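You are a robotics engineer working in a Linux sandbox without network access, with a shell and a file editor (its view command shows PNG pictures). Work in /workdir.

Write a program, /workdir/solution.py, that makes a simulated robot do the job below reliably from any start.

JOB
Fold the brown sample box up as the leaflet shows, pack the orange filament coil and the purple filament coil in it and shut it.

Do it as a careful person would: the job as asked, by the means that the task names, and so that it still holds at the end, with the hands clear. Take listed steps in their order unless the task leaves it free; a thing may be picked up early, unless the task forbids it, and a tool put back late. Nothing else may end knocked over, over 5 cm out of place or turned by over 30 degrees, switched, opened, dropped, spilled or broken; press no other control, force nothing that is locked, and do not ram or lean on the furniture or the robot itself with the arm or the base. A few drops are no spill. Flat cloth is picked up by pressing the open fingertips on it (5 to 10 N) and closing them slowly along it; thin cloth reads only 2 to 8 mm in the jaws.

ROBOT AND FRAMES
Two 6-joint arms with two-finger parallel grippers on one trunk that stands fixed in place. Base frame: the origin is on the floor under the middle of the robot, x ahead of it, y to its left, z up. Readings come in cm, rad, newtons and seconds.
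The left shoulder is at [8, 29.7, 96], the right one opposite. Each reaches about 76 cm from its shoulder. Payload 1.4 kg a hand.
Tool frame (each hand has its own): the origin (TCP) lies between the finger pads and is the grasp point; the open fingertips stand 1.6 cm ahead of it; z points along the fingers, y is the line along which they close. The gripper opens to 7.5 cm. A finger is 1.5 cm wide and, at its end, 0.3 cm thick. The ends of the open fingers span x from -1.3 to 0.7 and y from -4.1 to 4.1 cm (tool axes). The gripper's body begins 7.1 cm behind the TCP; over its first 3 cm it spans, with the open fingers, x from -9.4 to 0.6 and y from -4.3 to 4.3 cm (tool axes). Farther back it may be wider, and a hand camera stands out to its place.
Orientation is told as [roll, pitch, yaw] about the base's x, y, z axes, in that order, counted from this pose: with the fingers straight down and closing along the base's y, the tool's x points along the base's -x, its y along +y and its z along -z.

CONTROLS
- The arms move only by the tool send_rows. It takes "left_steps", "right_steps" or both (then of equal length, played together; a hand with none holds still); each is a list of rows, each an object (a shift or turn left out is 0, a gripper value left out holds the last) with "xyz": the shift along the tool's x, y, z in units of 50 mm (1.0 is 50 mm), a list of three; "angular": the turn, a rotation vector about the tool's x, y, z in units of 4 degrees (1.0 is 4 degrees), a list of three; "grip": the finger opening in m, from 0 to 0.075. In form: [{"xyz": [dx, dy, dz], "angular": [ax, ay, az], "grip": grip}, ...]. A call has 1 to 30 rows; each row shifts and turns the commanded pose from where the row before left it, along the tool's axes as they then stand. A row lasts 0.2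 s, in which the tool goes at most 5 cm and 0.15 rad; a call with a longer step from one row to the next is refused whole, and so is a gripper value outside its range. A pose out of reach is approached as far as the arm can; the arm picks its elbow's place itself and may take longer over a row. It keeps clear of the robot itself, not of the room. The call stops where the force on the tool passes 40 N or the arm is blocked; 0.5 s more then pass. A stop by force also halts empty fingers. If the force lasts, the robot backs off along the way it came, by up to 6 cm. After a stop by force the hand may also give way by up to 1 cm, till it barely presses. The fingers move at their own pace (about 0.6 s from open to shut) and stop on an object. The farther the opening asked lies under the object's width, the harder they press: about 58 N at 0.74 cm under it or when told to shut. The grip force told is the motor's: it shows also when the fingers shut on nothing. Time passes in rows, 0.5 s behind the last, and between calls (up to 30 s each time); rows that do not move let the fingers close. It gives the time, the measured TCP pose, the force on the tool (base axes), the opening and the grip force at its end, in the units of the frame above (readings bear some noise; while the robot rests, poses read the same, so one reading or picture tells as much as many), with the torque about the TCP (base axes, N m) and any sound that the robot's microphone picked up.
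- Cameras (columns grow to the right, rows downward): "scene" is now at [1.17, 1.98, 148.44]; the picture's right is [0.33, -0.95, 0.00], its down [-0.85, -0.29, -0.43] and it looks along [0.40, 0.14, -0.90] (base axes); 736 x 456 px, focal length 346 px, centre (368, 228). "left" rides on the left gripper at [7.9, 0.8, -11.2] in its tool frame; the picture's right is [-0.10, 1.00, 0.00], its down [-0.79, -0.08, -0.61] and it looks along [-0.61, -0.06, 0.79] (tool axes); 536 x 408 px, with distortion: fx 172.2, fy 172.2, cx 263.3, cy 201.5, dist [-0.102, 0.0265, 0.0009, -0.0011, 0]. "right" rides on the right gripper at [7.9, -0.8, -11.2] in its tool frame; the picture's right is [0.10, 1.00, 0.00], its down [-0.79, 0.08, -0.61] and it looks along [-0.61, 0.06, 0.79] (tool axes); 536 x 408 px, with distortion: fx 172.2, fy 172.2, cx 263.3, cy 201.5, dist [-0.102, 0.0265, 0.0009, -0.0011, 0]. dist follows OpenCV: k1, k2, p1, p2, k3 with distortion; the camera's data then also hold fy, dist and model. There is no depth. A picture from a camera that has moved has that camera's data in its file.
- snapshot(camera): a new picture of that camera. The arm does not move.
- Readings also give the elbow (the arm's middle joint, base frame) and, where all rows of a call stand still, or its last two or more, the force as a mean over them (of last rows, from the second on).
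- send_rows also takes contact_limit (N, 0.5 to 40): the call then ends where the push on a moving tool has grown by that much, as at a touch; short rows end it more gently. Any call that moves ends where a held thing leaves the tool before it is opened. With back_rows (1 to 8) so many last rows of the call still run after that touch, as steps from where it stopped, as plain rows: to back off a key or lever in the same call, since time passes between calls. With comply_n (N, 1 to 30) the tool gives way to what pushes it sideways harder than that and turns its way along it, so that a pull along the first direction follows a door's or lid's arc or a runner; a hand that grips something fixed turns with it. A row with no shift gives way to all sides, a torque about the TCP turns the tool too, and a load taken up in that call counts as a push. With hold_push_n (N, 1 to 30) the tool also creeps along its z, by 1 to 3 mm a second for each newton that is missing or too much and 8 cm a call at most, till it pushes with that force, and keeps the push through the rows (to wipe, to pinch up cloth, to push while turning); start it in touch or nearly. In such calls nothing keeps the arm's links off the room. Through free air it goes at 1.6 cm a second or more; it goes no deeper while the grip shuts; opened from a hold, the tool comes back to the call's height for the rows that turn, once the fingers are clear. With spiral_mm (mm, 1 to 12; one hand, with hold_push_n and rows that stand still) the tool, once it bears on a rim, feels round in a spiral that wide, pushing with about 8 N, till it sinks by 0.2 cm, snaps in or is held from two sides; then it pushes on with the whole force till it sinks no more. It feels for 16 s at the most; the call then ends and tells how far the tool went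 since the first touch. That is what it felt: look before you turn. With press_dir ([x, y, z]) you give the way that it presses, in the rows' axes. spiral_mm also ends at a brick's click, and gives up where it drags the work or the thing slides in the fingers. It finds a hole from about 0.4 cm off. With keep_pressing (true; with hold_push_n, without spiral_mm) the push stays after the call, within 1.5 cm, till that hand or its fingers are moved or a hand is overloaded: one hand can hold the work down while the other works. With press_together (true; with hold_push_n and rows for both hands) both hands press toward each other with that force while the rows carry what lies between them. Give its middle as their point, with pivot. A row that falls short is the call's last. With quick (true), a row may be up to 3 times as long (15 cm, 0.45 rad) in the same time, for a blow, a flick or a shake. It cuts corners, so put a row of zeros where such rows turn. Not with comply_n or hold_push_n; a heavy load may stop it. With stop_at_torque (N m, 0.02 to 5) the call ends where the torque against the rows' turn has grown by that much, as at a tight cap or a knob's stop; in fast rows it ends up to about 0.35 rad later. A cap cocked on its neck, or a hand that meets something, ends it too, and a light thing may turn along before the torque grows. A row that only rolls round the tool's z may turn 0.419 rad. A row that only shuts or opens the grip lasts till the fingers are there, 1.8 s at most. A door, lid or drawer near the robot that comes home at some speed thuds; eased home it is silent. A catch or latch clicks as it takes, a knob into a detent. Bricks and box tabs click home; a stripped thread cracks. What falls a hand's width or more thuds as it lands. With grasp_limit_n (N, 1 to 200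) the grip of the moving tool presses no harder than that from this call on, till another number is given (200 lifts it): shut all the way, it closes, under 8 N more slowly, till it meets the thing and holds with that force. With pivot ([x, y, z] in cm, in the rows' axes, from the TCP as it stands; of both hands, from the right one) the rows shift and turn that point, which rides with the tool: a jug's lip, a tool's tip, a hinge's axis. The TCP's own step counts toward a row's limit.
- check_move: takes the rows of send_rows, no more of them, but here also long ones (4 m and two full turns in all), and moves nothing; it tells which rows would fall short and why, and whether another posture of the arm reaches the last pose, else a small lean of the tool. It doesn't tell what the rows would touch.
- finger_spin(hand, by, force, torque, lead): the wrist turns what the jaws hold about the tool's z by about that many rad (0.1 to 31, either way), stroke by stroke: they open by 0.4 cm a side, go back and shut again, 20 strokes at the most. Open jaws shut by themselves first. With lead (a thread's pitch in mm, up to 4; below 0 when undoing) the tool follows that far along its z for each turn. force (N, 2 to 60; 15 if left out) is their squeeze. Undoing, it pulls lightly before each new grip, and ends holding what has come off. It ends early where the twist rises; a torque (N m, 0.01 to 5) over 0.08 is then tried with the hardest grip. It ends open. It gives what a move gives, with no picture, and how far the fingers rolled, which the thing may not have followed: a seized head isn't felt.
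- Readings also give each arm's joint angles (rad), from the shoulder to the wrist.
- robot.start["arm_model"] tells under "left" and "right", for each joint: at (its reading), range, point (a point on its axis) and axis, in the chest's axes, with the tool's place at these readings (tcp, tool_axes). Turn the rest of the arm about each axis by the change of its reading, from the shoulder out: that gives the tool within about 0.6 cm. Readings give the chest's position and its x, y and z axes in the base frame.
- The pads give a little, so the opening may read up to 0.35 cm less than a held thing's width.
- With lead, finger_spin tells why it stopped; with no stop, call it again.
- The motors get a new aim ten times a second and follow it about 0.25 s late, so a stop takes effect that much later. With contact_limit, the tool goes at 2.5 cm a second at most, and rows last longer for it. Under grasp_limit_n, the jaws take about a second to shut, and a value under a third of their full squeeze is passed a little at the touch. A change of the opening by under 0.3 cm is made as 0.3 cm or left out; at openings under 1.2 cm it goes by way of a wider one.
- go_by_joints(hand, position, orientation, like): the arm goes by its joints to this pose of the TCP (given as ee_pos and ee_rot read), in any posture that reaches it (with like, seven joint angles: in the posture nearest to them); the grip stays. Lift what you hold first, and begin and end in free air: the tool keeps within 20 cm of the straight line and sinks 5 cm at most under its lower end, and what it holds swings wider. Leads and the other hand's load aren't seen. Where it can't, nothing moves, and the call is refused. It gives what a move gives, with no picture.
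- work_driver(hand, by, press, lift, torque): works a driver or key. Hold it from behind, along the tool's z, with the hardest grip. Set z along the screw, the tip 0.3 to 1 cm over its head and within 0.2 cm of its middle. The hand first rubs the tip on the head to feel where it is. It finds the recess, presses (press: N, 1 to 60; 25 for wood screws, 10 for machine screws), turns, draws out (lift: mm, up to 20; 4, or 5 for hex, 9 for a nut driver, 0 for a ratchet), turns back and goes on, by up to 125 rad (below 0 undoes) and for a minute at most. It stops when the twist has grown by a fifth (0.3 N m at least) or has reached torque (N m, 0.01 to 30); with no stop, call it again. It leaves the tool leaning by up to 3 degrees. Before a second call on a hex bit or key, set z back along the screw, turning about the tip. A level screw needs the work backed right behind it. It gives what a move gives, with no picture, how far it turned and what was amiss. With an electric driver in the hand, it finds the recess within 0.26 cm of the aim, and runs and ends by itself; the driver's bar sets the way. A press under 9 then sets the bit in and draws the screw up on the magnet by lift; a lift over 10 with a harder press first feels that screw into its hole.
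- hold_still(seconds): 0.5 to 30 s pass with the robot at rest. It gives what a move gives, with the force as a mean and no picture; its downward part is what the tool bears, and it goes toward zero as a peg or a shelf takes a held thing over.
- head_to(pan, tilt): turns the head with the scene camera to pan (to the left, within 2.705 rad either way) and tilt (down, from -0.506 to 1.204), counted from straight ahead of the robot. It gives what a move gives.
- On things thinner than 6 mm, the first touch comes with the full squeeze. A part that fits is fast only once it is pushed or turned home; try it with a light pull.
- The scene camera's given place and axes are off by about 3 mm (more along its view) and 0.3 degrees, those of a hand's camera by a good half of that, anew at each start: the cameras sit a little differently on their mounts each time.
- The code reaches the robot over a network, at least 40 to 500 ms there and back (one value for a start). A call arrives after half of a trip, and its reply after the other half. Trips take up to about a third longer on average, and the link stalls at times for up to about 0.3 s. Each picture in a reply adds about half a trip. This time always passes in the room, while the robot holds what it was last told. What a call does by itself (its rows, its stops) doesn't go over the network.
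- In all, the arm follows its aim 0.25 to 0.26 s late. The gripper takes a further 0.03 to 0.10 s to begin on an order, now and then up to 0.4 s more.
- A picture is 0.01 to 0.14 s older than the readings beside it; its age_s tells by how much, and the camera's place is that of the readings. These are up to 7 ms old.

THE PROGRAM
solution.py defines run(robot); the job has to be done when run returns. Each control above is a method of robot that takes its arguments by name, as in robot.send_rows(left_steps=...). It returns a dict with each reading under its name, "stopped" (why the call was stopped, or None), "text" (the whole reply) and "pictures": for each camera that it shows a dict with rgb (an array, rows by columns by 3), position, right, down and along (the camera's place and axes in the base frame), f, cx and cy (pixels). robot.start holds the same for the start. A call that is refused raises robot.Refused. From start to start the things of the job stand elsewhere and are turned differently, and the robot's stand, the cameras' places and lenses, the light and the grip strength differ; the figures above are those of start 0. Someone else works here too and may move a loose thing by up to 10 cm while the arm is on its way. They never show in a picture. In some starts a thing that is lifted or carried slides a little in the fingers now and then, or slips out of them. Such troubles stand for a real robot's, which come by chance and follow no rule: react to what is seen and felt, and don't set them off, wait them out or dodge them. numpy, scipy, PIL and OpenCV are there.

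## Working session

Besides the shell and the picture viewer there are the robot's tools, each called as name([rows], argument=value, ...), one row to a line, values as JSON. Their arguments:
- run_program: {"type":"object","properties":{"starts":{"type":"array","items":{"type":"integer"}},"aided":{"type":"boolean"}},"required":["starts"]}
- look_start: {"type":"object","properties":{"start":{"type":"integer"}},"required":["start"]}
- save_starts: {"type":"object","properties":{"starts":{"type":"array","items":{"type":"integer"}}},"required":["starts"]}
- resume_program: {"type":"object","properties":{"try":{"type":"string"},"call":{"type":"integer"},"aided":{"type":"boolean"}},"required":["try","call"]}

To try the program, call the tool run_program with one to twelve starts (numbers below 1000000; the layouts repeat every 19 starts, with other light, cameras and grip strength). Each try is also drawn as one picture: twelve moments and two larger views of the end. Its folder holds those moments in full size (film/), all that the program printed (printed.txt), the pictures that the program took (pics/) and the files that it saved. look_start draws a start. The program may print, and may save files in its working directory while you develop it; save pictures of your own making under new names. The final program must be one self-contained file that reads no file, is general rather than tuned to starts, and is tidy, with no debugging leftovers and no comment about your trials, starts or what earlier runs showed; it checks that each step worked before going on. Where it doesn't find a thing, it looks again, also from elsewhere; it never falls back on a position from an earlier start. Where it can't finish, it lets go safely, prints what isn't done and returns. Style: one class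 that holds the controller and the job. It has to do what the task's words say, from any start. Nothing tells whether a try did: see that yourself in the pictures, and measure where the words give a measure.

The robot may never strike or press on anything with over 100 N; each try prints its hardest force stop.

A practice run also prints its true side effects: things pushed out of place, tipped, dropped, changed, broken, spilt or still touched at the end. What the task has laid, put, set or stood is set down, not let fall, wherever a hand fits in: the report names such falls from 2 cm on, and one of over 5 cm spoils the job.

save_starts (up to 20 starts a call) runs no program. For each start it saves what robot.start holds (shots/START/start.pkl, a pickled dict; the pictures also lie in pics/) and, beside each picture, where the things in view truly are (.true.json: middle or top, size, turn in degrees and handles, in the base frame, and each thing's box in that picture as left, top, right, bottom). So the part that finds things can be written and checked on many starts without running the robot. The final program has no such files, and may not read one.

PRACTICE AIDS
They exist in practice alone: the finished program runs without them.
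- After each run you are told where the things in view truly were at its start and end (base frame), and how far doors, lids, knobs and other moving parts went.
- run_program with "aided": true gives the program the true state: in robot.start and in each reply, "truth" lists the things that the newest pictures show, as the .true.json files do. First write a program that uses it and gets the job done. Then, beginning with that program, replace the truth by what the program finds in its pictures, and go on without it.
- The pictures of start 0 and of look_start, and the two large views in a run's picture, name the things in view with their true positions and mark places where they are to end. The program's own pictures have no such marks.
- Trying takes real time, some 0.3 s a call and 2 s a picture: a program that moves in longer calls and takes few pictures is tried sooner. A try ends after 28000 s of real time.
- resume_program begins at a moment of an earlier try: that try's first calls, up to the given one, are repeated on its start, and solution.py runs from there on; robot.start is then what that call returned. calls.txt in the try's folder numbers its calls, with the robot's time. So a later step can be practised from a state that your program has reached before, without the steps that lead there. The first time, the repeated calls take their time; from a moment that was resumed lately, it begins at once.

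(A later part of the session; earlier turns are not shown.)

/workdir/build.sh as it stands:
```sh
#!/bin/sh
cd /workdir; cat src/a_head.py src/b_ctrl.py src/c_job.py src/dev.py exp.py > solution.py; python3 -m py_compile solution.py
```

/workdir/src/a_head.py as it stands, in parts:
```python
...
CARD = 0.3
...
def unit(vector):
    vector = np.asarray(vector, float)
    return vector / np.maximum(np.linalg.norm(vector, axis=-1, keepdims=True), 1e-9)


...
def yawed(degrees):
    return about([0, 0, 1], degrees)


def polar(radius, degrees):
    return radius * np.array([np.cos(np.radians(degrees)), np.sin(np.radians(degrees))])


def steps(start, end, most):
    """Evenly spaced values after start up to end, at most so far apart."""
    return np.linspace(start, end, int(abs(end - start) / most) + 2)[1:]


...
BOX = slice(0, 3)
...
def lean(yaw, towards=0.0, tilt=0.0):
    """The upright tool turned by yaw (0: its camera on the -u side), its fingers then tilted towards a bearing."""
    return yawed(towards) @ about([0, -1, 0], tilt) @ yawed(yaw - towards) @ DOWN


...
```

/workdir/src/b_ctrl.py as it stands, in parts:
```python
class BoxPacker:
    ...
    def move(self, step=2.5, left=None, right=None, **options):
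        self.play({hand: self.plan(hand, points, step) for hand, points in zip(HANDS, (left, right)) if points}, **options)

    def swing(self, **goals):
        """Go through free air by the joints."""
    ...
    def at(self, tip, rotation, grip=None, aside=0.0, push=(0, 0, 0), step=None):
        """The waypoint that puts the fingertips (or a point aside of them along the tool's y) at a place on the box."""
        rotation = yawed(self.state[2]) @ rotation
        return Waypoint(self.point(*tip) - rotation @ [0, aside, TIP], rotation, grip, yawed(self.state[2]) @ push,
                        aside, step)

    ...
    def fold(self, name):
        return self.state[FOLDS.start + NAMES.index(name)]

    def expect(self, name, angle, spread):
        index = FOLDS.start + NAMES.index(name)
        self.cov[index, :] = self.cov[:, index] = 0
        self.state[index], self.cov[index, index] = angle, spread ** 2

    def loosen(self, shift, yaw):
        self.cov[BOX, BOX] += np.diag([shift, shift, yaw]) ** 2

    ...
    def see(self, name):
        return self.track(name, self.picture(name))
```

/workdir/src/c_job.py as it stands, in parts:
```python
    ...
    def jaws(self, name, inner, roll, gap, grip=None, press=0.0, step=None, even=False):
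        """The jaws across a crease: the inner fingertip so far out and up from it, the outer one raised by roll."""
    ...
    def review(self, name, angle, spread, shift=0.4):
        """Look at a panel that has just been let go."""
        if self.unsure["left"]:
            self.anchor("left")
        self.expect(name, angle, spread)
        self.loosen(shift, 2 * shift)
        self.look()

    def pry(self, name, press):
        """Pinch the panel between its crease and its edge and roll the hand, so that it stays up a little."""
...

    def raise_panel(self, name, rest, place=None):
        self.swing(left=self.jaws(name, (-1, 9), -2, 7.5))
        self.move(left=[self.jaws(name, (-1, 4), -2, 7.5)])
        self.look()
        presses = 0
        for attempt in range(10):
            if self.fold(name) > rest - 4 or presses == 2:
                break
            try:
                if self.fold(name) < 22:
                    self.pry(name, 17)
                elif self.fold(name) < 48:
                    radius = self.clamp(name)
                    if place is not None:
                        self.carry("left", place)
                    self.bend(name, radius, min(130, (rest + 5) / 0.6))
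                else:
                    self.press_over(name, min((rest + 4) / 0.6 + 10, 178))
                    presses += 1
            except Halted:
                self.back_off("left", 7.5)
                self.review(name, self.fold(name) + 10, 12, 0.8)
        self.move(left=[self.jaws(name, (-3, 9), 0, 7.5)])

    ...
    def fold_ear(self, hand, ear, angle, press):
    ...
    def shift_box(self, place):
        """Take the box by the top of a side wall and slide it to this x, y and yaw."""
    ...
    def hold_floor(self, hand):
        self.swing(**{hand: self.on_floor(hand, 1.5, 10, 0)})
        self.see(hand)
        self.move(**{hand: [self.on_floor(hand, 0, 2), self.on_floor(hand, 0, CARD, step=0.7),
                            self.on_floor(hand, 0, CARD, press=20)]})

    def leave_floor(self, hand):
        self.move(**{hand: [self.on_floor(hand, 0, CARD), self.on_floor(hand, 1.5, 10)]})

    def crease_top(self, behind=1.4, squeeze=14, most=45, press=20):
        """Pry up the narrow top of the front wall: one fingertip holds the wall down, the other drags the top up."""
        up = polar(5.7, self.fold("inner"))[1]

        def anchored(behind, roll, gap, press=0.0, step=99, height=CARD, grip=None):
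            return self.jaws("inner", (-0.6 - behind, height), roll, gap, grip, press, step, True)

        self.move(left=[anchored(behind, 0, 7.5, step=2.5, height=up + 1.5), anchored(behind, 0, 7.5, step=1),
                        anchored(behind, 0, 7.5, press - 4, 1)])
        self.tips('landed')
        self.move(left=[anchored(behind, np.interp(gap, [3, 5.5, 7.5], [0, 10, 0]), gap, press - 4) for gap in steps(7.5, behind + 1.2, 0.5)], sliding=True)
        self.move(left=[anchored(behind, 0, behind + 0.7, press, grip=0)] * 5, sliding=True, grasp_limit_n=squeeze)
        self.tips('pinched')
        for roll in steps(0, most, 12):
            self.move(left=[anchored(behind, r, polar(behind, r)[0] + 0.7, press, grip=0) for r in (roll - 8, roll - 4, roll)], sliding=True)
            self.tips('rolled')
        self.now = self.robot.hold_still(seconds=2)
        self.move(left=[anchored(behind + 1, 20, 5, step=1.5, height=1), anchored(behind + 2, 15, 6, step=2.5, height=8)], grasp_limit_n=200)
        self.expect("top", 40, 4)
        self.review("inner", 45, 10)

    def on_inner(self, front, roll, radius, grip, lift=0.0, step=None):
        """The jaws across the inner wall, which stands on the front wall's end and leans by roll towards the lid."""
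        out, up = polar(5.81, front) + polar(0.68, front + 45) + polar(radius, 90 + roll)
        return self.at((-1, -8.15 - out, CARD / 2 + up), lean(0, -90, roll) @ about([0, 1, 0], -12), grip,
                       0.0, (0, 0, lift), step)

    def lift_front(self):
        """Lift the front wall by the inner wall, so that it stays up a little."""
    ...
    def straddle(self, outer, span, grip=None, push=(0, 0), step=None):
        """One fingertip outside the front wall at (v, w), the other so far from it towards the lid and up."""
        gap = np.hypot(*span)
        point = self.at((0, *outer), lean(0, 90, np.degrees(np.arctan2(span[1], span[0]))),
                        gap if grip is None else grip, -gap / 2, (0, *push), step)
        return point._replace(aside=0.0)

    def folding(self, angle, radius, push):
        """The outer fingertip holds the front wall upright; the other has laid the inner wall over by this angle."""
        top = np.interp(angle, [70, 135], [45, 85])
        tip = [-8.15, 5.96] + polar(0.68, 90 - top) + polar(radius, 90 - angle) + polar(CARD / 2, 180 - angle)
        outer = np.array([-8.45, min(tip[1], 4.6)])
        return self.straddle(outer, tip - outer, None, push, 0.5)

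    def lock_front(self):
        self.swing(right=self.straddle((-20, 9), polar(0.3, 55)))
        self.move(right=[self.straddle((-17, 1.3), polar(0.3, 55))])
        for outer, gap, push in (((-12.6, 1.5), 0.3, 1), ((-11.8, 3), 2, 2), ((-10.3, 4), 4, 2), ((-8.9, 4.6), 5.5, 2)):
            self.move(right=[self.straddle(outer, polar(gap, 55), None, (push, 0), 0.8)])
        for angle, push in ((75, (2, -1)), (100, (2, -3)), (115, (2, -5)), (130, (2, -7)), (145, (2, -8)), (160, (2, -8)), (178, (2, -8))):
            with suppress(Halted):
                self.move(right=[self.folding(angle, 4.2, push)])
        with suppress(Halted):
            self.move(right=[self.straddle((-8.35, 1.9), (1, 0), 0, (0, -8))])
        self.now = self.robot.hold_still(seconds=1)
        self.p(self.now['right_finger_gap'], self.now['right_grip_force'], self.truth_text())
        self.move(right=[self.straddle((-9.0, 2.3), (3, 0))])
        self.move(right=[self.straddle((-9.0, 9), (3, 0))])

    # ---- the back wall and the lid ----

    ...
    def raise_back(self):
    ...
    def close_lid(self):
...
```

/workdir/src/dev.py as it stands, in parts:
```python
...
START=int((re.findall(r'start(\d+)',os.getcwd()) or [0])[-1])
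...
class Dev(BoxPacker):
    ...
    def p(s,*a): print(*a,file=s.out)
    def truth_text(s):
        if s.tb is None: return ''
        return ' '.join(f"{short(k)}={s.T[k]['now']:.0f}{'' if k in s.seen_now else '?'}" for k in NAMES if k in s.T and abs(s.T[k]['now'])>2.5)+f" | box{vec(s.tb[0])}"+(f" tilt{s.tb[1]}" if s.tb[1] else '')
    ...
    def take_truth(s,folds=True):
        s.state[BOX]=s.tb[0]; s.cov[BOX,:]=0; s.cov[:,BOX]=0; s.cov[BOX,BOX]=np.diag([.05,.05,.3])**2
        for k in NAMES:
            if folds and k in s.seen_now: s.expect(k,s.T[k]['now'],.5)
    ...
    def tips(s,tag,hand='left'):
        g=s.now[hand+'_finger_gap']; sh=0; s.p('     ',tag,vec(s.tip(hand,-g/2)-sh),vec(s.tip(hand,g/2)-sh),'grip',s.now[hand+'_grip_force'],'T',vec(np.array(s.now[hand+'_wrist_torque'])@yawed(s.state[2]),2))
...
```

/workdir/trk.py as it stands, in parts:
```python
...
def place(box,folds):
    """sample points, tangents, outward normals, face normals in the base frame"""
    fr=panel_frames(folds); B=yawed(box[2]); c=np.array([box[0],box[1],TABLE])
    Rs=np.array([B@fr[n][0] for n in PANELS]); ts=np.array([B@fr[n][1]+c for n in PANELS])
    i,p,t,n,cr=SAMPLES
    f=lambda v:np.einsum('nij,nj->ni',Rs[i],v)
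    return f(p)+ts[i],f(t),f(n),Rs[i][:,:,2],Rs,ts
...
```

```bash
cd /workdir && python3 - <<'E'
s=open('src/c_job.py').read()
a=s.index('    def crease_top(self'); b=s.index('    def on_inner(self')
s=s[:a]+'''    def crease_top(self, squeeze=30, most=55):
        """Pry up the narrow top of the front wall: one fingertip holds the wall down, the other drags the top up."""
        up = polar(5.7, self.fold("inner"))[1]

        def anchored(behind, roll, gap, press=0.0, step=99, height=CARD, grip=None):
            return self.jaws("inner", (-0.6 - behind, height), roll, gap, grip, press, step, True)

        self.move(left=[anchored(1.2, 0, 7.5, step=2.5, height=up + 1.5), anchored(1.2, 0, 7.5, step=1), anchored(1.2, 0, 7.5, 15, 1)]
                  + [anchored(1.2, np.interp(gap, [3, 5.5, 7.5], [0, 10, 0]), gap, 15) for gap in steps(7.5, 2.4, 0.5)], sliding=True)
        self.move(left=[anchored(1.2, 0, 1.9, 18, grip=0)] * 4
                  + [anchored(np.interp(roll, [5, 25], [1.2, 0.2]), roll, np.interp(roll, [5, 25], [1.8, 0.6]), 18, grip=0)
                     for roll in steps(0, most, 4)], sliding=True, grasp_limit_n=squeeze)
        self.tips('rolled')
        self.now = self.robot.hold_still(seconds=2)
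        self.move(left=[anchored(0.2, 30, 0.6, 10, 1, grip=0), anchored(0.5, 5, 3, step=1.5, height=1), anchored(1, 0, 5, step=2.5, height=8)],
                  sliding=True, grasp_limit_n=200)
        self.expect("top", 35, 4)
        self.review("inner", 42, 8, 1)

'''+s[b:]
s=s.replace('''    def raise_panel(self, name, rest, place=None):''','''    def drag_box(self, place):
        """Press the open fingertips on the flat blank and slide it to this x, y and yaw."""
        spot = np.clip(40 - self.state[0], -6, 6)
        drag = np.append(0.4 * unit(place[:2] - self.state[:2]), 0) @ yawed(place[2])

        def pressing(height, push=(0, 0, 0), step=None):
            return self.at((spot, 3, height), lean(0), 7.5, 0.0, push, step)

        self.swing(left=pressing(8))
        self.see("left")
        self.move(left=[pressing(2), pressing(CARD, step=0.7), pressing(CARD, (0, 0, -8))])
        self.state[BOX] = place
        self.move(1.5, left=[pressing(CARD, 8 * (drag + [0, 0, -1])), pressing(CARD), pressing(8, step=2.5)])
        self.loosen(1, 3)
        self.see("left")

    def raise_panel(self, name, rest, place=None):''')
a=s.index('    def folding(self'); b=s.index('    # ---- the back wall')
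s=s[:a]+'''    def folding(self, angle, radius, push):
        """The outer fingertip holds the front wall upright; the other has laid the inner wall over by this angle."""
        top = np.interp(angle, [75, 135, 170], [35, 60, 90])
        tip = [-8.15, 5.96] + polar(0.68, 90 - top) + polar(radius, 90 - angle) + polar(CARD / 2, 180 - angle)
        outer = np.array([-8.45, min(tip[1], 4.6)])
        return self.straddle(outer, tip - outer, None, push, 0.5)

    def lock_front(self, radius=2.0, press=1.0):
        self.swing(right=self.straddle((-20, 9), polar(0.3, 55)))
        self.move(right=[self.straddle((-17, 1.3), polar(0.3, 55))])
        for outer, gap, push in (((-12.6, 1.5), 0.3, 1), ((-11.8, 3), 2, 2), ((-10.3, 4), 4, 2), ((-8.9, 4.6), 5, 2)):
            self.move(right=[self.straddle(outer, polar(gap, 55), None, (push, 0), 0.8)])
        for angle, more, push in ((70, 0, (1, -1)), (95, 0, (1, -6)), (115, 0.1, (0, -10)), (135, 0.3, (0, -13)), (150, 0.6, (0, -15)),
                                  (165, 1, (0, -15)), (178, 1.5, (0, -15))):
            self.move(right=[self.folding(angle, radius + more, (push[0], push[1] * press))], sliding=True)
        self.move(right=[self.straddle((-8.35, 1.9), (1, 0), 0, (0, -12))], sliding=True)
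        self.now = self.robot.hold_still(seconds=1)
        self.p(self.now['right_finger_gap'], self.now['right_grip_force'], self.truth_text())
        self.move(right=[self.straddle((-9.0, 2.3), (3, 0))])
        self.move(right=[self.straddle((-9.0, 9), (3, 0))])

'''+s[b:]
open('src/c_job.py','w').write(s)
E
cat > exp.py <<'E'
def calib(d):
    for k in range(2):
        d.swing(left=d.at((-3,12+3*k,10-4*k),lean(-10-40*k,-30,15+20*k),0)); d.see('left')
def experiment(d):
    flap,wing,sq,most,r,pr={16:(100,90,30,55,2.0,1),35:(100,90,50,55,2.5,.8),12:(82,90,30,60,2.0,.7)}[START]
    d.take_truth(); d.swing(right=d.at((-8,-45,22),lean(0),0)); calib(d)
    d.drag_box(np.array([38.,16,0]))
    d.raise_panel('inner',26)
    if d.fold('inner')<36: d.pry('inner',17)
    d.crease_top(sq,most)
    d.raise_panel(('side',-1),86)
    d.raise_panel(('side',1),86)
    for ear in (('ear',1,1),('ear',-1,1),('ear',-1,-1)): d.fold_ear('left',ear,148,9)
    d.shift_box((38,9,0))
    d.swing(left=d.at((0,16,14),lean(0),0))
    for k in range(2):
        d.swing(right=d.at((-3,-20-3*k,14-3*k),lean(30+30*k,60,10+15*k),7.5)); d.see('right')
    d.fold_ear('right',('ear',1,-1),148,9)
    d.swing(right=d.on_inner(0,-20,10,4.5)); d.see('right')
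    d.hold_floor('left'); d.lift_front()
    d.expect('front',27,6); d.expect('inner',d.fold('inner'),5); d.see('right')
    d.lock_front(r,pr); d.leave_floor('left')
    if d.T['front']['now']<85: return
    for k in ('front','top','inner',('side',1),('side',-1),('ear',1,-1),('ear',-1,-1)): d.expect(k,89,2)
    d.see('right'); d.swing(right=d.at((0,-20,14),lean(0),0))
    d.raise_panel('flap',flap)
    d.raise_panel(('wing',-1),wing)
    d.raise_panel(('wing',1),wing)
    d.shift_box((38,9,0))
    d.raise_back()
    d.close_lid()
    d.now=d.robot.hold_still(seconds=3); d.see('scene')
E
./build.sh
```

```text
(no output)
```

run_program(starts=[16,35,12], aided=true)

```text
start 16: the program ran to its end; ended at 301 s after 125 calls; force stops 1, the hardest at 40 N; side effects: none; picture: runs/029_start16/film.png
truly, at the start (base frame, cm): brown sample box middle [38.9, 18.0, 74.1], turned 15.0 degrees; orange filament coil middle [33.9, -20.4, 74.8], turned -92.0 degrees; brown sample box inside top [38.9, 18.2, 74.3], turned 15.0 degrees; purple filament coil middle [50.0, -16.6, 74.8], turned 62.0 degrees; brown sample box left side middle [28.7, 15.3, 74.1], turned to -0.0 degrees (shut 90.0, open 0.0); brown sample box left front ear middle [31.5, 4.9, 74.1], turned to -0.0 degrees (shut 90.0, open 0.0); brown sample box left back ear middle [26.0, 25.7, 74.1], turned to 0.0 degrees (shut 90.0, open 0.0); brown sample box front wall middle [41.7, 7.3, 74.1], turned to -0.0 degrees (shut 90.0, open 0.0); brown sample box back wall middle [36.1, 28.7, 74.1], turned to -0.0 degrees (shut 90.0, open 0.0); brown sample box wall top middle [42.6, 4.2, 74.1], turned to -0.0 degrees (shut 90.0, open 0.0); brown sample box inner wall middle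 [43.4, 1.1, 74.1], turned to -0.0 degrees (shut 90.0, open 0.0); brown sample box right side middle [49.1, 20.7, 74.1], turned to -0.0 degrees (shut 90.0, open 0.0); brown sample box right front ear middle [51.9, 10.3, 74.1], turned to -0.0 degrees (shut 90.0, open 0.0); brown sample box right back ear middle [46.4, 31.1, 74.1], turned to 0.0 degrees (shut 90.0, open 0.0); brown sample box left lid wing middle [24.2, 36.9, 74.1], turned to 0.0 degrees (shut 90.0, open 0.0); brown sample box lid middle [33.4, 38.9, 74.1], turned to -0.0 degrees (shut 90.0, open 0.0)
truly, at the end (base frame, cm): brown sample box middle [37.7, 9.9, 74.2], turned -1.0 degrees; orange filament coil middle [33.9, -20.4, 74.8], turned -92.0 degrees; brown sample box inside top [37.7, 10.0, 74.3], turned -1.0 degrees; purple filament coil middle [50.0, -16.6, 74.8], turned 62.0 degrees; brown sample box right front ear middle [46.4, -1.1, 76.7], turned to -0.8 degrees (shut 90.0, open 0.0); brown sample box inner wall middle [37.4, -5.1, 77.5], turned to 39.3 degrees (shut 90.0, open 0.0); brown sample box wall top middle [37.4, -4.4, 74.5], turned to 40.2 degrees (shut 90.0, open 0.0); brown sample box front wall middle [37.5, -1.2, 74.2], turned to 0.8 degrees (shut 90.0, open 0.0); brown sample box right side middle [46.6, 9.6, 76.8], turned to 64.5 degrees (shut 90.0, open 0.0); brown sample box left back ear middle [31.9, 19.9, 77.4], turned to 46.1 degrees (shut 90.0, open 0.0); brown sample box right back ear middle [44.2, 18.1, 78.0], turned to 79.0 degrees (shut 90.0, open 0.0); brown sample box back wall middle [38.0, 20.9, 74.2], turned to -0.3 degrees (shut 90.0, open 0.0); brown sample box lid middle [38.3, 31.5, 74.1], turned to 0.2 degrees (shut 90.0, open 0.0); brown sample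 box left lid wing middle [28.9, 32.1, 74.2], turned to 0.6 degrees (shut 90.0, open 0.0); brown sample box right lid wing middle [47.7, 31.6, 74.2], turned to 0.9 degrees (shut 90.0, open 0.0); brown sample box left front ear middle [29.3, -0.7, 77.0], turned to 0.2 degrees (shut 90.0, open 0.0)
truly, parts that move: brown sample box left side turns from 90 (shut) to 0 (open) degrees: -0 at the start, -0 to 138.6 on the way, 80.5 at the end; brown sample box left front ear turns from 90 (shut) to 0 (open) degrees: -0 at the start, -8.3 to 0.2 on the way, 0.2 at the end; brown sample box left back ear turns from 90 (shut) to 0 (open) degrees: 0 at the start, -8.3 to 94 on the way, 46.1 at the end; brown sample box front wall turns from 90 (shut) to 0 (open) degrees: -0 at the start, -0.4 to 0.8 on the way, 0.8 at the end; brown sample box back wall turns from 90 (shut) to 0 (open) degrees: -0 at the start, -0.3 to 8 on the way, -0.3 at the end; brown sample box wall top turns from 90 (shut) to 0 (open) degrees: -0 at the start, -0.5 to 74.7 on the way, 40.2 at the end; brown sample box inner wall turns from 90 (shut) to 0 (open) degrees: -0 at the start, -0 to 79.6 on the way, 39.3 at the end; brown sample box right side turns from 90 (shut) to 0 (open) degrees: -0 at the start, -0 to 138.2 on the way, 64.5 at the end
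EXCEPTION

start 35: the program ran to its end; ended at 244 s after 101 calls; force stops 0; side effects: sample box left back ear is still touched; picture: runs/029_start35/film.png
truly, at the start (base frame, cm): brown sample box middle [38.9, 18.0, 74.1], turned 15.0 degrees; orange filament coil middle [33.9, -20.4, 74.8], turned -92.0 degrees; brown sample box inside top [38.9, 18.2, 74.3], turned 15.0 degrees; purple filament coil middle [50.0, -16.6, 74.8], turned 62.0 degrees; brown sample box left side middle [28.7, 15.3, 74.1], turned to -0.0 degrees (shut 90.0, open 0.0); brown sample box back wall middle [36.1, 28.7, 74.1], turned to -0.0 degrees (shut 90.0, open 0.0); brown sample box left back ear middle [26.0, 25.7, 74.1], turned to 0.0 degrees (shut 90.0, open 0.0); brown sample box right side middle [49.1, 20.7, 74.1], turned to -0.0 degrees (shut 90.0, open 0.0); brown sample box front wall middle [41.7, 7.3, 74.1], turned to -0.0 degrees (shut 90.0, open 0.0); brown sample box left front ear middle [31.5, 4.9, 74.1], turned to -0.0 degrees (shut 90.0, open 0.0); brown sample box right back ear middle [46.4, 31.1, 74.1], turned to 0.0 degrees (shut 90.0, open 0.0); brown sample box lid middle [33.4, 38.9, 74.1], turned to -0.0 degrees (shut 90.0, open 0.0); brown sample box left lid wing middle [24.2, 36.9, 74.1], turned to 0.0 degrees (shut 90.0, open 0.0); brown sample box wall top middle [42.6, 4.2, 74.1], turned to -0.0 degrees (shut 90.0, open 0.0); brown sample box right front ear middle [51.9, 10.3, 74.1], turned to -0.0 degrees (shut 90.0, open 0.0); brown sample box inner wall middle [43.4, 1.1, 74.1], turned to -0.0 degrees (shut 90.0, open 0.0)
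truly, at the end (base frame, cm): brown sample box middle [35.9, 15.3, 74.9], turned 5.0 degrees; orange filament coil middle [33.9, -20.4, 74.8], turned -92.0 degrees; brown sample box inside top [35.9, 15.5, 75.0], turned 5.0 degrees; purple filament coil middle [50.0, -16.6, 74.8], turned 62.0 degrees; brown sample box left back ear middle [27.4, 25.5, 76.8], turned to -4.2 degrees (shut 90.0, open 0.0); brown sample box back wall middle [34.9, 26.3, 74.1], turned to 5.2 degrees (shut 90.0, open 0.0); brown sample box left lid wing middle [24.5, 36.2, 74.2], turned to 0.2 degrees (shut 90.0, open 0.0); brown sample box left side middle [28.6, 14.8, 77.8], turned to 96.4 degrees (shut 90.0, open 0.0); brown sample box lid middle [33.9, 36.8, 74.2], turned to -0.0 degrees (shut 90.0, open 0.0); brown sample box right back ear middle [40.3, 24.2, 77.4], turned to 81.8 degrees (shut 90.0, open 0.0); brown sample box right side middle [44.0, 16.3, 77.8], turned to 81.1 degrees (shut 90.0, open 0.0); brown sample box right lid wing middle [43.3, 38.0, 74.2], turned to 0.5 degrees (shut 90.0, open 0.0); brown sample box lid flap middle [33.0, 46.8, 74.2], turned to 0.0 degrees (shut 90.0, open 0.0); brown sample box left front ear middle [29.6, 4.2, 78.7], turned to 0.1 degrees (shut 90.0, open 0.0); brown sample box front wall middle [37.0, 4.3, 75.9], turned to -0.0 degrees (shut 90.0, open 0.0); brown sample box right front ear middle [45.0, 5.6, 78.7], turned to -0.4 degrees (shut 90.0, open 0.0)
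truly, parts that move: brown sample box left side turns from 90 (shut) to 0 (open) degrees: -0 at the start, -0 to 138.9 on the way, 96.4 at the end; brown sample box back wall turns from 90 (shut) to 0 (open) degrees: -0 at the start, -0.2 to 5.2 on the way, 5.2 at the end; brown sample box left back ear turns from 90 (shut) to 0 (open) degrees: 0 at the start, -8.7 to 0.2 on the way, -4.2 at the end; brown sample box right side turns from 90 (shut) to 0 (open) degrees: -0 at the start, -0 to 140.4 on the way, 81.1 at the end; brown sample box front wall turns from 90 (shut) to 0 (open) degrees: -0 at the start, -0.2 to 0.7 on the way, -0 at the end; brown sample box left front ear turns from 90 (shut) to 0 (open) degrees: -0 at the start, -8.7 to 0.2 on the way, 0.1 at the end; brown sample box right back ear turns from 90 (shut) to 0 (open) degrees: 0 at the start, -9.4 to 146.6 on the way, 81.8 at the end; brown sample box lid turns from 90 (shut) to 0 (open) degrees: -0 at the start, -0.3 to 0.1 on the way, -0 at the end
EXCEPTION

start 12: the program ran to its end; ended at 365 s after 157 calls; force stops 0; side effects: none; picture: runs/029_start12/film.png
truly, at the start (base frame, cm): brown sample box middle [36.4, 14.1, 74.2], turned -5.0 degrees; orange filament coil middle [32.3, -21.4, 74.8], turned 78.0 degrees; brown sample box inside top [36.4, 14.3, 74.3], turned -5.0 degrees; purple filament coil middle [61.8, -16.3, 74.8], turned -154.0 degrees; brown sample box left side middle [25.9, 15.0, 74.2], turned to -0.0 degrees (shut 90.0, open 0.0); brown sample box left front ear middle [25.0, 4.3, 74.2], turned to 0.0 degrees (shut 90.0, open 0.0); brown sample box front wall middle [35.5, 3.1, 74.2], turned to 0.0 degrees (shut 90.0, open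 0.0); brown sample box wall top middle [35.2, -0.1, 74.2], turned to -0.0 degrees (shut 90.0, open 0.0); brown sample box inner wall middle [35.0, -3.3, 74.2], turned to -0.0 degrees (shut 90.0, open 0.0); brown sample box left back ear middle [26.8, 25.7, 74.2], turned to -0.0 degrees (shut 90.0, open 0.0); brown sample box back wall middle [37.3, 25.2, 74.2], turned to -0.1 degrees (shut 90.0, open 0.0); brown sample box right side middle [46.9, 13.3, 74.2], turned to -0.0 degrees (shut 90.0, open 0.0); brown sample box right front ear middle [46.0, 2.5, 74.2], turned to 0.0 degrees (shut 90.0, open 0.0); brown sample box right back ear middle [47.8, 24.0, 74.2], turned to -0.0 degrees (shut 90.0, open 0.0); brown sample box lid middle [38.2, 35.7, 74.2], turned to 0.0 degrees (shut 90.0, open 0.0); brown sample box left lid wing middle [28.8, 36.8, 74.2], turned to -0.0 degrees (shut 90.0, open 0.0)
truly, at the end (base frame, cm): brown sample box middle [38.2, 9.5, 74.1], turned 0.0 degrees; orange filament coil middle [32.3, -21.4, 74.8], turned 78.0 degrees; brown sample box inside top [38.2, 9.6, 74.3], turned 0.0 degrees; purple filament coil middle [61.8, -16.3, 74.8], turned -154.0 degrees; brown sample box inner wall middle [38.2, 0.3, 80.6], turned to 62.8 degrees (shut 90.0, open 0.0); brown sample box wall top middle [38.3, -2.3, 79.0], turned to 40.5 degrees (shut 90.0, open 0.0); brown sample box left front ear middle [33.1, 1.2, 77.4], turned to 82.0 degrees (shut 90.0, open 0.0); brown sample box front wall middle [38.3, -0.5, 76.4], turned to 51.3 degrees (shut 90.0, open 0.0); brown sample box right front ear middle [43.2, 1.3, 77.3], turned to 83.3 degrees (shut 90.0, open 0.0); brown sample box right back ear middle [43.2, 17.7, 77.3], turned to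 82.0 degrees (shut 90.0, open 0.0); brown sample box left back ear middle [33.0, 17.9, 77.4], turned to 77.0 degrees (shut 90.0, open 0.0); brown sample box right side middle [46.1, 9.5, 77.1], turned to 85.0 degrees (shut 90.0, open 0.0); brown sample box left side middle [30.2, 9.4, 77.0], turned to 83.2 degrees (shut 90.0, open 0.0); brown sample box back wall middle [38.1, 20.6, 74.2], turned to 0.0 degrees (shut 90.0, open 0.0); brown sample box lid middle [38.1, 31.1, 74.2], turned to -0.0 degrees (shut 90.0, open 0.0); brown sample box right lid wing middle [47.5, 31.5, 74.2], turned to 0.1 degrees (shut 90.0, open 0.0)
truly, parts that move: brown sample box left side turns from 90 (shut) to 0 (open) degrees: -0 at the start, -0 to 141.3 on the way, 83.2 at the end; brown sample box left front ear turns from 90 (shut) to 0 (open) degrees: 0 at the start, -13.5 to 146.4 on the way, 82 at the end; brown sample box front wall turns from 90 (shut) to 0 (open) degrees: 0 at the start, -0.2 to 90.9 on the way, 51.3 at the end; brown sample box wall top turns from 90 (shut) to 0 (open) degrees: -0 at the start, -0.6 to 73.6 on the way, 40.5 at the end; brown sample box inner wall turns from 90 (shut) to 0 (open) degrees: -0 at the start, -0 to 116.5 on the way, 62.8 at the end; brown sample box left back ear turns from 90 (shut) to 0 (open) degrees: -0 at the start, -13.5 to 146.1 on the way, 77 at the end; brown sample box back wall turns from 90 (shut) to 0 (open) degrees: -0.1 at the start, -0.4 to 0.2 on the way, 0 at the end; brown sample box right side turns from 90 (shut) to 0 (open) degrees: -0 at the start, -0 to 143.7 on the way, 85 at the end
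```

```bash
cd /workdir && python3 tr.py 029_start12 8 36 t; echo ...; python3 tr.py 029_start12 126 160; echo ====; python3 tr.py 029_start16 84 130 t | cut -c1-170; echo ====; python3 tr.py 029_start35 88 130 t | head -22
```

```text
#8 L(3.9,2.8,7.9) d(-0.2,-0.1,0) F(-6,3,0) g7.5
#9 see l 0.72 err(0.0,0.0,-0.1)
#10 L(3.6,3.0,0.3) d(0.2,0,0.1) F(-3,1,12) g7.5
#11 L(3.6,3.0,8.0) d(-0.2,-0.3,-0.2) F(-1,1,-3) g7.5  box(38.0,15.4,-1.4)
#12 see l 0.75 err(0.0,0.0,-0.2)
#13 L(-2.0,-17.3,8.9) d(-0.4,0,0.2) F(-8,5,0) g7.5
#14 L(-2.0,-13.6,4.0) d(-0.5,-0.1,-0.3) F(0,-1,1) g7.5
#15 see l 0.66 err(0.0,-0.1,0.0)
#16 L(-2.0,-13.3,0.3) d(0.1,-0.6,0.2) F(-1,0,6) g7.5
#17 L(-2.0,-14.2,0.3) d(0.3,0,-0.2) F(-2,-4,18) g5.2 top=4 inner=43
#18 L(-2.0,-13.6,5.5) d(-0.2,0,0.2) F(-6,7,1) g7.5 top=0 inner=16
#19 see l 0.73 err(-0.1,-0.2,0.1)
#20 L(-2.0,-13.2,0.3) d(0.2,-0.4,0.2) F(0,0,2) g7.5
#21 L(-2.0,-14.2,0.3) d(0.5,0.3,-0.3) F(-1,-5,18) g5.0 inner=62
#22 L(-2.0,-13.6,5.5) d(-0.3,0,0.2) F(-6,6,0) g7.5 inner=27
#23 see l 0.64 err(-0.2,-0.2,0.0)
#24 L(-2.0,-11.5,9.0) d(-0.3,0.3,-0.2) F(6,-4,1) g7.5
#25 L(-2.0,-13.2,0.3) d(0.3,-0.3,0.1) F(1,0,4) g7.2
TEXT stopped in row 23 (left hand): the held thing left the tool; CMD=MEAS
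#27 L(-2.0,-14.2,0.3) d(0.8,0.4,-0.1) F(1,-2,20) g4.5 inner=69 box(38.4,15.3,-0.9)
#28 L(-2.0,-13.6,5.5) d(0,0,-0.7) F(-6,6,-1) g7.5 inner=37
#30 see l 0.68 err(0.0,-0.4,0.0)
#31 L(-2.0,-14.0,0.3) d(0.3,0,-0.1) F(1,-3,17) g2.4 top=9 inner=71
#32 L(-2.0,-13.9,0.6) d(0.2,0.4,-0.4) F(-2,4,24) g0.5 top=73 inner=80
#34 L(-2.0,-15.5,8.0) d(0,-0.1,-0.4) F(1,0,-2) g5.0 top=40 inner=44
#35 see l 0.72 err(-0.2,-0.3,-0.1)
#36 L(-10.4,3.0,8.9) d(0.1,-0.1,-0.1) F(2,-3,0) g7.5
...
#126 R(5.3,-4.1,4.1) d(0.1,0.2,-0.1) F(-4,-4,8) g0.2 EfF=147
#128 R(3.3,-8.3,9.2) d(-0.1,-0.4,-0.4) F(0,0,-2) g3.0 Sf=85 EfF=77
#129 see r 0.72 err(-0.4,-0.3,-0.3)
#130 R(-1.0,-18.0,10.0) d(0.1,-0.1,-0.2) F(5,3,0) g4.5
#131 see r 0.77 err(-0.4,-0.3,-0.4)
#132 L(0.8,4.1,9.9) d(-0.1,0.3,-0.2) F(6,1,-1) g0.0
#133 see l 0.70 err(-0.2,-0.2,-0.4)
#134 L(1.0,2.5,0.3) d(-0.6,0.6,-0.3) F(0,-1,23) g0.0
#135 R(-1.0,-14.9,4.2) d(0.1,0.1,-0.1) F(3,1,3) g0.2
clamped (-0.9,-14.9,4.1) (-0.9,-14.7,4.1) grip 51.3 T (-0.04,0.58,0.21)
#136 R(-1.0,-10.3,9.1) d(0.1,-0.1,-0.1) F(-6,-8,-5) g0.2 top=26 inner=26 Sf=81 EfF=81 front=54
#138 R(-1.0,-13.1,11.4) d(0,0,0) F(0,0,-2) g4.5 top=32 inner=37 front=26
#139 see r 0.61 err(-0.2,-0.2,-0.4) front:20/26 inner:43/37 Sf:86/81 EfF:76/81
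#140 R(0,-20.0,8.9) d(0.1,-0.2,-0.3) F(1,0,2) g0.3
#141 R(0,-16.9,1.4) d(-0.8,-0.2,-0.2) F(-2,-1,2) g0.3
#142 R(0,-12.5,1.6) d(-0.2,0,0.2) F(-4,-3,3) g0.3 front=34
#143 R(0,-11.2,3.8) d(-0.2,-0.4,-1.0) F(0,-3,-6) g2.0 front=54
#144 R(0,-9.2,5.6) d(-0.4,-0.3,-0.7) F(-1,-2,-3) g4.0 top=36 EnF=88 EfF=88 front=83
#145 R(0,-7.5,6.7) d(-0.5,-0.4,-0.8) F(-1,-3,-4) g5.0 top=40 inner=45 Sn=80 front=74
#146 R(0,-7.2,6.0) d(-0.4,-0.3,-0.5) F(0,-1,-2) g3.7 top=43 front=82
#147 R(0,-7.1,5.5) d(-0.3,-0.5,-0.2) F(-4,-3,5) g3.3 top=38 inner=57 EnF=91 EfF=91 front=88
#148 R(0,-7.0,5.1) d(-0.3,-0.3,0.4) F(-4,-4,9) g3.0 inner=62 EnF=94 EfF=94
#149 R(0,-7.1,4.7) d(-0.4,0.1,0.8) F(-5,-4,11) g2.7 inner=72 front=91
#150 R(0,-7.2,4.0) d(-0.4,0.2,1.4) F(-6,-5,16) g2.4 inner=78 Sn=83
#151 R(0,-7.5,3.2) d(-0.2,0.5,2.0) F(2,3,21) g2.1 top=35 inner=87
#152 R(0,-7.8,2.5) d(-0.1,0.5,2.6) F(1,2,23) g1.7 top=30 inner=102 EnF=91 Sf=84 EfF=91
#153 R(0,-7.9,1.9) d(-0.2,0.4,2.9) F(0,-1,27) g1.4 inner=112
1.25 43.2 inner=116
#155 R(0,-7.5,2.3) d(-0.2,0.5,0.5) F(-1,-1,-2) g3.0 top=60 inner=94 Sn=87 Sf=88 front=88
#156 R(0,-7.5,9.0) d(-0.5,0.2,-0.3) F(1,-1,-1) g3.0 top=40 inner=63 Sn=83 EnF=83 Sf=85 EfF=84 front=52
#157 L(1.0,4.0,10.0) d(0.3,0,0.1) F(0,0,-2) g0.0
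====
#84 L(4.0,3.0,0.4) d(-0.6,-0.2,-0.5) F(6,2,21) g3.3 Sf=137 EfF=-5 EfB=-5 box(37.3,16.1,11.3)
#85 L(4.9,3.0,0.7) d(0.6,-0.2,0) F(-1,-1,21) g1.9 EfF=-8 EfB=-8 box(36.5,16.0,9.9)
#87 L(4.0,3.0,7.3) d(0,0,0.1) F(-1,0,-2) g7.5 Sf=81 EfF=0 EfB=0
#88 see l 0.44 err(-1.8,-0.3,0.7) inner:44/39 Sn:97/79 Sf:62/81
#89 L(4.7,3.0,9.0) d(-0.1,0,0) F(-1,0,-4) g7.5
#90 L(11.5,12.3,8.3) d(0,0.4,0) F(-5,0,0) g3.5
#91 see l 0.45 err(-1.7,-0.4,0.6) inner:44/39 Sn:97/79 Sf:62/81
#92 L(9.2,12.2,3.7) d(0.1,0.3,-1.1) F(0,2,4) g0.2 Sf=67 box(35.2,15.7,10.2)
#93 L(7.0,4.1,4.6) d(0.1,-0.5,-0.9) F(-6,3,6) g0.2 EfB=143 box(36.1,15.2,14.3)
#95 L(7.1,8.3,10.1) d(0,-0.4,-0.1) F(-1,-1,-4) g3.0 EfB=80
#96 see l 0.68 err(-0.3,-0.1,0.1) inner:44/39 Sn:97/79
#97 L(-5.7,11.2,8.9) d(0.3,-0.1,-0.1) F(4,-2,0) g3.5
#98 see l 0.67 err(-0.2,0.0,0.3) inner:44/39 Sn:97/79
#99 L(-6.8,11.2,4.0) d(0.3,-0.2,-0.4) F(0,0,7) g0.2 Sn=102 EnB=-4 back=4 box(36.5,14.2,12.2) tilt4
#100 L(-5.1,4.9,3.6) d(1.9,-1.8,0.3) F(5,-5,12) g0.2 top=44 Sn=89 EnB=93 back=8 box(30.6,8.9,-38.6) tilt8
#102 L(-2.5,8.2,8.3) d(0,0,0) F(0,0,-3) g3.0 Sn=77 EnB=46 back=0 box(36.5,11.0,-6.5)
#103 see l 0.31 err(-0.5,4.2,21.7) top:37/44 inner:44/39 Sn:97/77 EnB:79/46
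#104 L(-5.8,-11.1,9.0) d(-0.3,0.2,0.1) F(-4,5,-1) g3.5 top=41
#105 see l 0.31 err(-0.5,4.2,21.7) Sn:97/77 EnB:79/46
#106 L(-6.8,-11.2,4.0) d(0.2,-0.5,-0.9) F(1,0,2) g0.0
#107 L(-5.1,-4.9,3.6) d(0.8,1.4,-2.4) F(4,-3,-2) g0.0  box(36.2,11.9,-6.9)
#109 L(-2.5,-8.2,8.3) d(0.1,0.1,-0.3) F(-1,0,-3) g3.0
#110 see l 0.26 err(-0.2,3.3,22.1) Sn:97/77 EnF:79/0 EnB:79/46
#111 L(-7.1,1.6,9.0) d(0.1,-0.2,-0.3) F(3,-3,-1) g4.0
#112 see l 0.34 err(-0.2,3.3,22.1) Sn:97/77 EnF:79/0 EnB:79/46
#113 L(-7.7,1.5,4.2) d(0.8,-0.4,0.4) F(2,-2,3) g0.5 Sn=85 box(37.7,15.8,22.7)
#114 L(-7.7,1.5,4.2) d(0.2,0.5,0.4) F(-4,5,3) g0.2 Sn=89 box(38.6,9.2,1.1)
#115 L(-8.5,1.5,9.0) d(0.3,0.6,0.3) F(-1,1,-2) g4.0 Sn=80
#116 see l 0.64 err(-0.3,-0.2,0.0) inner:44/39 Sn:92/80 EnF:65/0
#117 L(0,16.0,14.0) d(-0.3,0.6,-0.1) F(-6,0,-2) g0.0
#119 R(-3.1,-20.1,14.0) d(-0.2,0.1,-0.5) F(6,3,0) g7.5
#120 see r 0.51 err(-0.3,-0.2,-0.1) Sn:91/80 EnF:66/0
#121 R(-3.2,-23.1,10.9) d(0.1,0.2,0) F(4,3,-1) g7.5
#122 see r 0.51 err(-0.3,-0.2,0.0) Sn:91/80 EnF:65/0
#123 R(9.1,-13.3,8.9) d(4.1,1.7,0.2) F(-12,-4,-4) g3.5 MISS 2.6
#124 see r 0.25 err(-0.3,-0.2,0.0) Sn:91/80 EnF:65/0
TEXT stopped in row 8 (right hand): the force on the tool passed its limit at 40 N (the readings are from after the stop); CMD=MEAS
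#125 R(10.3,-12.2,0.4) d(0,0,0) F(10,5,-3) g0.2 MISS 2.1 Sf=64 box(37.7,9.9,-1.4)
Traceback (most recent call last):
File "solution.py", line 1061, in run
try: experiment(d)
File "solution.py", line 1081, in experiment
d.fold_ear('right',('ear',1,-1),148,9)
~~~~~~~~~~^^^^^^^^^^^^^^^^^^^^^^^^^^^^
File "solution.py", line 783, in fold_ear
self.move(**{hand: [self.on_ear(ear, start, 6.5, 3.5), self.on_ear(ear, start, height, 3.5, step=1),
~~~~~~~~~^^^^^^^^^^^^^^^^^^^^^^^^^^^^^^^^^^^^^^^^^^^^^^^^^^^^^^^^^^^^^^^^^^^^^^^^^^^^^^^^^^^^^^^^^^^
File "solution.py", line 451, in move
self.play({hand: self.plan(hand, points, step) for hand, points in zip(HANDS, (left, right)) if points}, **options)
~~~~~~~~~^^^^^^^^^^^^^^^^^^^^^^^^^^^^^^^^^^^^^^^^^^^^^^^^^^^^^^^^^^^^^^^^^^^^^^^^^^^^^^^^^^^^^^^^^^^^^^^^^^^^^^^^^^
File "solution.py", line 1018, in play
if ok: raise ok
File "solution.py", line 1011, in play
try: BoxPacker.play(s,plans,**kw); ok=None
File "solution.py", line 440, in play
raise Halted(stopped or "out of reach")
<run_path>.Halted: stopped in row 8 (right hand): the force on the tool passed its limit at 40 N (the readings are from after the stop); the commanded pose is now the mea

====
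#89 L(3.2,3.0,7.3) d(0.1,0,-0.2) F(-2,-1,-3) g7.5 Sf=82 EfF=0 EfB=0
#90 see l 0.37 err(0.7,-0.1,1.5) Sn:94/79 Sf:88/82
#91 L(4.7,3.0,9.0) d(0.4,-0.1,0.1) F(-5,2,0) g7.5
#92 L(7.1,12.3,9.1) d(0.1,0.1,-0.3) F(5,0,1) g3.5
#93 see l 0.58 err(0.4,0.0,-0.3) Sn:94/79
#94 L(7.9,12.2,4.0) d(0.1,0.1,-0.3) F(0,-1,6) g0.3 Sf=85 box(35.0,16.5,7.3) tilt1
#95 L(5.6,4.1,4.2) d(-0.4,-0.4,-0.2) F(-3,2,9) g0.2 EfB=145
#97 L(3.8,8.3,9.4) d(0,0.1,0) F(0,-1,-3) g3.0 Sf=82 EfB=82
#98 see l 0.66 err(0.0,0.0,0.2) Sn:94/79
#99 L(-6.0,11.2,9.0) d(-0.6,0.1,0.1) F(4,0,0) g3.5
#100 see l 0.69 err(0.0,0.0,0.3) Sn:94/79
TEXT stopped in row 7 (left hand): the held thing left the tool; CMD=MEAS
#101 L(-6.3,11.1,3.8) d(0,0,0) F(0,0,2) g0.3 Sn=96 EnB=-4 back=5 box(35.9,15.3,5.3) tilt5
Traceback (most recent call last):
File "solution.py", line 1061, in run
try: experiment(d)
File "solution.py", line 1076, in experiment
for ear in (('ear',1,1),('ear',-1,1),('ear',-1,-1)): d.fold_ear('left',ear,148,9)
File "solution.py", line 783, in fold_ear
self.move(**{hand: [self.on_ear(ear, start, 6.5, 3.5), self.on_ear(ear, start, height, 3.5, step=1),
~~~~~~~~~^^^^^^^^^^^^^^^^^^^^^^^^^^^^^^^^^^^^^^^^^^^^^^^^^^^^^^^^^^^^^^^^^^^^^^^^^^^^^^^^^^^^^^^^^^^
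File "solution.py", line 451, in move
```

```bash
cd /workdir && python3 - <<'E'
s=open('src/c_job.py').read()
a=s.index('    def folding(self'); b=s.index('    # ---- the back wall')
s=s[:a]+'''    def folding(self, angle, push):
        """The outer fingertip holds the front wall upright; the other has laid the inner wall over by this angle."""
        top = np.interp(angle, [75, 135, 170], [35, 62, 90])
        radius = np.interp(angle, [90, 115, 135, 180], [1.9, 2.0, 2.35, 3.3])
        tip = [-8.15, 5.96] + polar(0.68, 90 - top) + polar(radius, 90 - angle) + polar(CARD / 2, 180 - angle)
        outer = np.array([-8.45, np.interp(angle, [75, 135], [4.5, 2.7])])
        return self.straddle(outer, tip - outer, None, push, 0.5)

    def lock_front(self):
        self.swing(right=self.straddle((-20, 9), polar(0.3, 55)))
        self.move(right=[self.straddle((-17, 1.3), polar(0.3, 55))])
        self.move(right=[self.straddle(outer, polar(gap, 55), None, (push, 0), 0.8) for outer, gap, push in
                         (((-12.6, 1.5), 0.3, 1), ((-11.8, 3), 2, 2), ((-10.3, 4), 4, 2), ((-8.7, 4.6), 5, 3))])
        for angle, push in ((70, (2, -1)), (95, (2, -8)), (115, (1, -12)), (135, (0, -14))):
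            self.move(right=[self.folding(angle, push)], sliding=True)
        for angle, push in ((150, (0, -14)), (160, (0, -13)), (170, (0, -12)), (179, (0, -12))):
            self.move(right=[self.folding(angle, push)], sliding=True)
            self.tips('f','right')
        self.move(right=[self.straddle((-8.35, 2.4), (1, 0), 0, (0, -16))], sliding=True, grasp_limit_n=15)
        self.now = self.robot.hold_still(seconds=1)
        self.p(self.now['right_finger_gap'], self.now['right_grip_force'], self.truth_text())
        self.move(right=[self.straddle((-9.0, 2.3), (3, 0))], grasp_limit_n=200)
        self.move(right=[self.straddle((-9.0, 9), (3, 0))])

'''+s[b:]
open('src/c_job.py','w').write(s)
E
cp exp.py exp_029.py
cat > exp.py <<'E'
RESUME=('029_start12',140)
def experiment(d):
    d.lock_front(); d.leave_floor('left')
E
./build.sh; sed -n 139,143p runs/029_start12/calls.txt | cut -c1-150
```

```text
139 332.5 s snapshot
140 336.7 s send_rows
141 338.1 s send_rows
142 340.2 s send_rows
143 341.6 s send_rows
```

resume_program(try="029_start12", call=140, aided=true)

```text
start 12: the program ran to its end; ended at 363 s after 16 calls; force stops 0; side effects: none; picture: runs/030_start12/film.png
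truly, at the start (base frame, cm): brown sample box middle [36.4, 14.1, 74.2], turned -5.0 degrees; orange filament coil middle [32.3, -21.4, 74.8], turned 78.0 degrees; brown sample box inside top [36.4, 14.3, 74.3], turned -5.0 degrees; purple filament coil middle [61.8, -16.3, 74.8], turned -154.0 degrees; brown sample box left side middle [25.9, 15.0, 74.2], turned to -0.0 degrees (shut 90.0, open 0.0); brown sample box left front ear middle [25.0, 4.3, 74.2], turned to 0.0 degrees (shut 90.0, open 0.0); brown sample box front wall middle [35.5, 3.1, 74.2], turned to 0.0 degrees (shut 90.0, open 0.0); brown sample box wall top middle [35.2, -0.1, 74.2], turned to -0.0 degrees (shut 90.0, open 0.0); brown sample box inner wall middle [35.0, -3.3, 74.2], turned to -0.0 degrees (shut 90.0, open 0.0); brown sample box left back ear middle [26.8, 25.7, 74.2], turned to -0.0 degrees (shut 90.0, open 0.0); brown sample box back wall middle [37.3, 25.2, 74.2], turned to -0.1 degrees (shut 90.0, open 0.0); brown sample box right side middle [46.9, 13.3, 74.2], turned to -0.0 degrees (shut 90.0, open 0.0); brown sample box right front ear middle [46.0, 2.5, 74.2], turned to 0.0 degrees (shut 90.0, open 0.0); brown sample box right back ear middle [47.8, 24.0, 74.2], turned to -0.0 degrees (shut 90.0, open 0.0); brown sample box lid middle [38.2, 35.7, 74.2], turned to 0.0 degrees (shut 90.0, open 0.0); brown sample box left lid wing middle [28.8, 36.8, 74.2], turned to -0.0 degrees (shut 90.0, open 0.0)
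truly, at the end (base frame, cm): brown sample box middle [38.2, 9.5, 74.1], turned 0.0 degrees; orange filament coil middle [32.3, -21.4, 74.8], turned 78.0 degrees; brown sample box inside top [38.2, 9.7, 74.3], turned 0.0 degrees; purple filament coil middle [61.8, -16.3, 74.8], turned -154.0 degrees; brown sample box inner wall middle [38.2, 0.3, 80.6], turned to 63.4 degrees (shut 90.0, open 0.0); brown sample box wall top middle [38.2, -2.3, 79.0], turned to 40.5 degrees (shut 90.0, open 0.0); brown sample box left front ear middle [33.1, 1.2, 77.4], turned to 82.0 degrees (shut 90.0, open 0.0); brown sample box front wall middle [38.2, -0.5, 76.4], turned to 51.4 degrees (shut 90.0, open 0.0); brown sample box right front ear middle [43.2, 1.4, 77.3], turned to 83.4 degrees (shut 90.0, open 0.0); brown sample box right back ear middle [43.1, 17.7, 77.3], turned to 82.0 degrees (shut 90.0, open 0.0); brown sample box left back ear middle [33.0, 17.9, 77.4], turned to 77.0 degrees (shut 90.0, open 0.0); brown sample box right side middle [46.1, 9.5, 77.1], turned to 85.0 degrees (shut 90.0, open 0.0); brown sample box left side middle [30.2, 9.4, 77.0], turned to 83.2 degrees (shut 90.0, open 0.0); brown sample box back wall middle [38.1, 20.6, 74.2], turned to 0.0 degrees (shut 90.0, open 0.0); brown sample box lid middle [38.1, 31.1, 74.2], turned to -0.1 degrees (shut 90.0, open 0.0); brown sample box right lid wing middle [47.5, 31.5, 74.2], turned to 0.1 degrees (shut 90.0, open 0.0)
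truly, parts that move: brown sample box left side turns from 90 (shut) to 0 (open) degrees: -0 at the start, -0 to 141.3 on the way, 83.2 at the end; brown sample box left front ear turns from 90 (shut) to 0 (open) degrees: 0 at the start, -13.5 to 146.4 on the way, 82 at the end; brown sample box front wall turns from 90 (shut) to 0 (open) degrees: 0 at the start, -0.2 to 90.9 on the way, 51.4 at the end; brown sample box wall top turns from 90 (shut) to 0 (open) degrees: -0 at the start, -0.6 to 73.6 on the way, 40.5 at the end; brown sample box inner wall turns from 90 (shut) to 0 (open) degrees: -0 at the start, -0 to 111.4 on the way, 63.4 at the end; brown sample box left back ear turns from 90 (shut) to 0 (open) degrees: -0 at the start, -13.5 to 146.1 on the way, 77 at the end; brown sample box back wall turns from 90 (shut) to 0 (open) degrees: -0.1 at the start, -0.4 to 0.2 on the way, 0 at the end; brown sample box right side turns from 90 (shut) to 0 (open) degrees: -0 at the start, -0 to 143.7 on the way, 85 at the end
```

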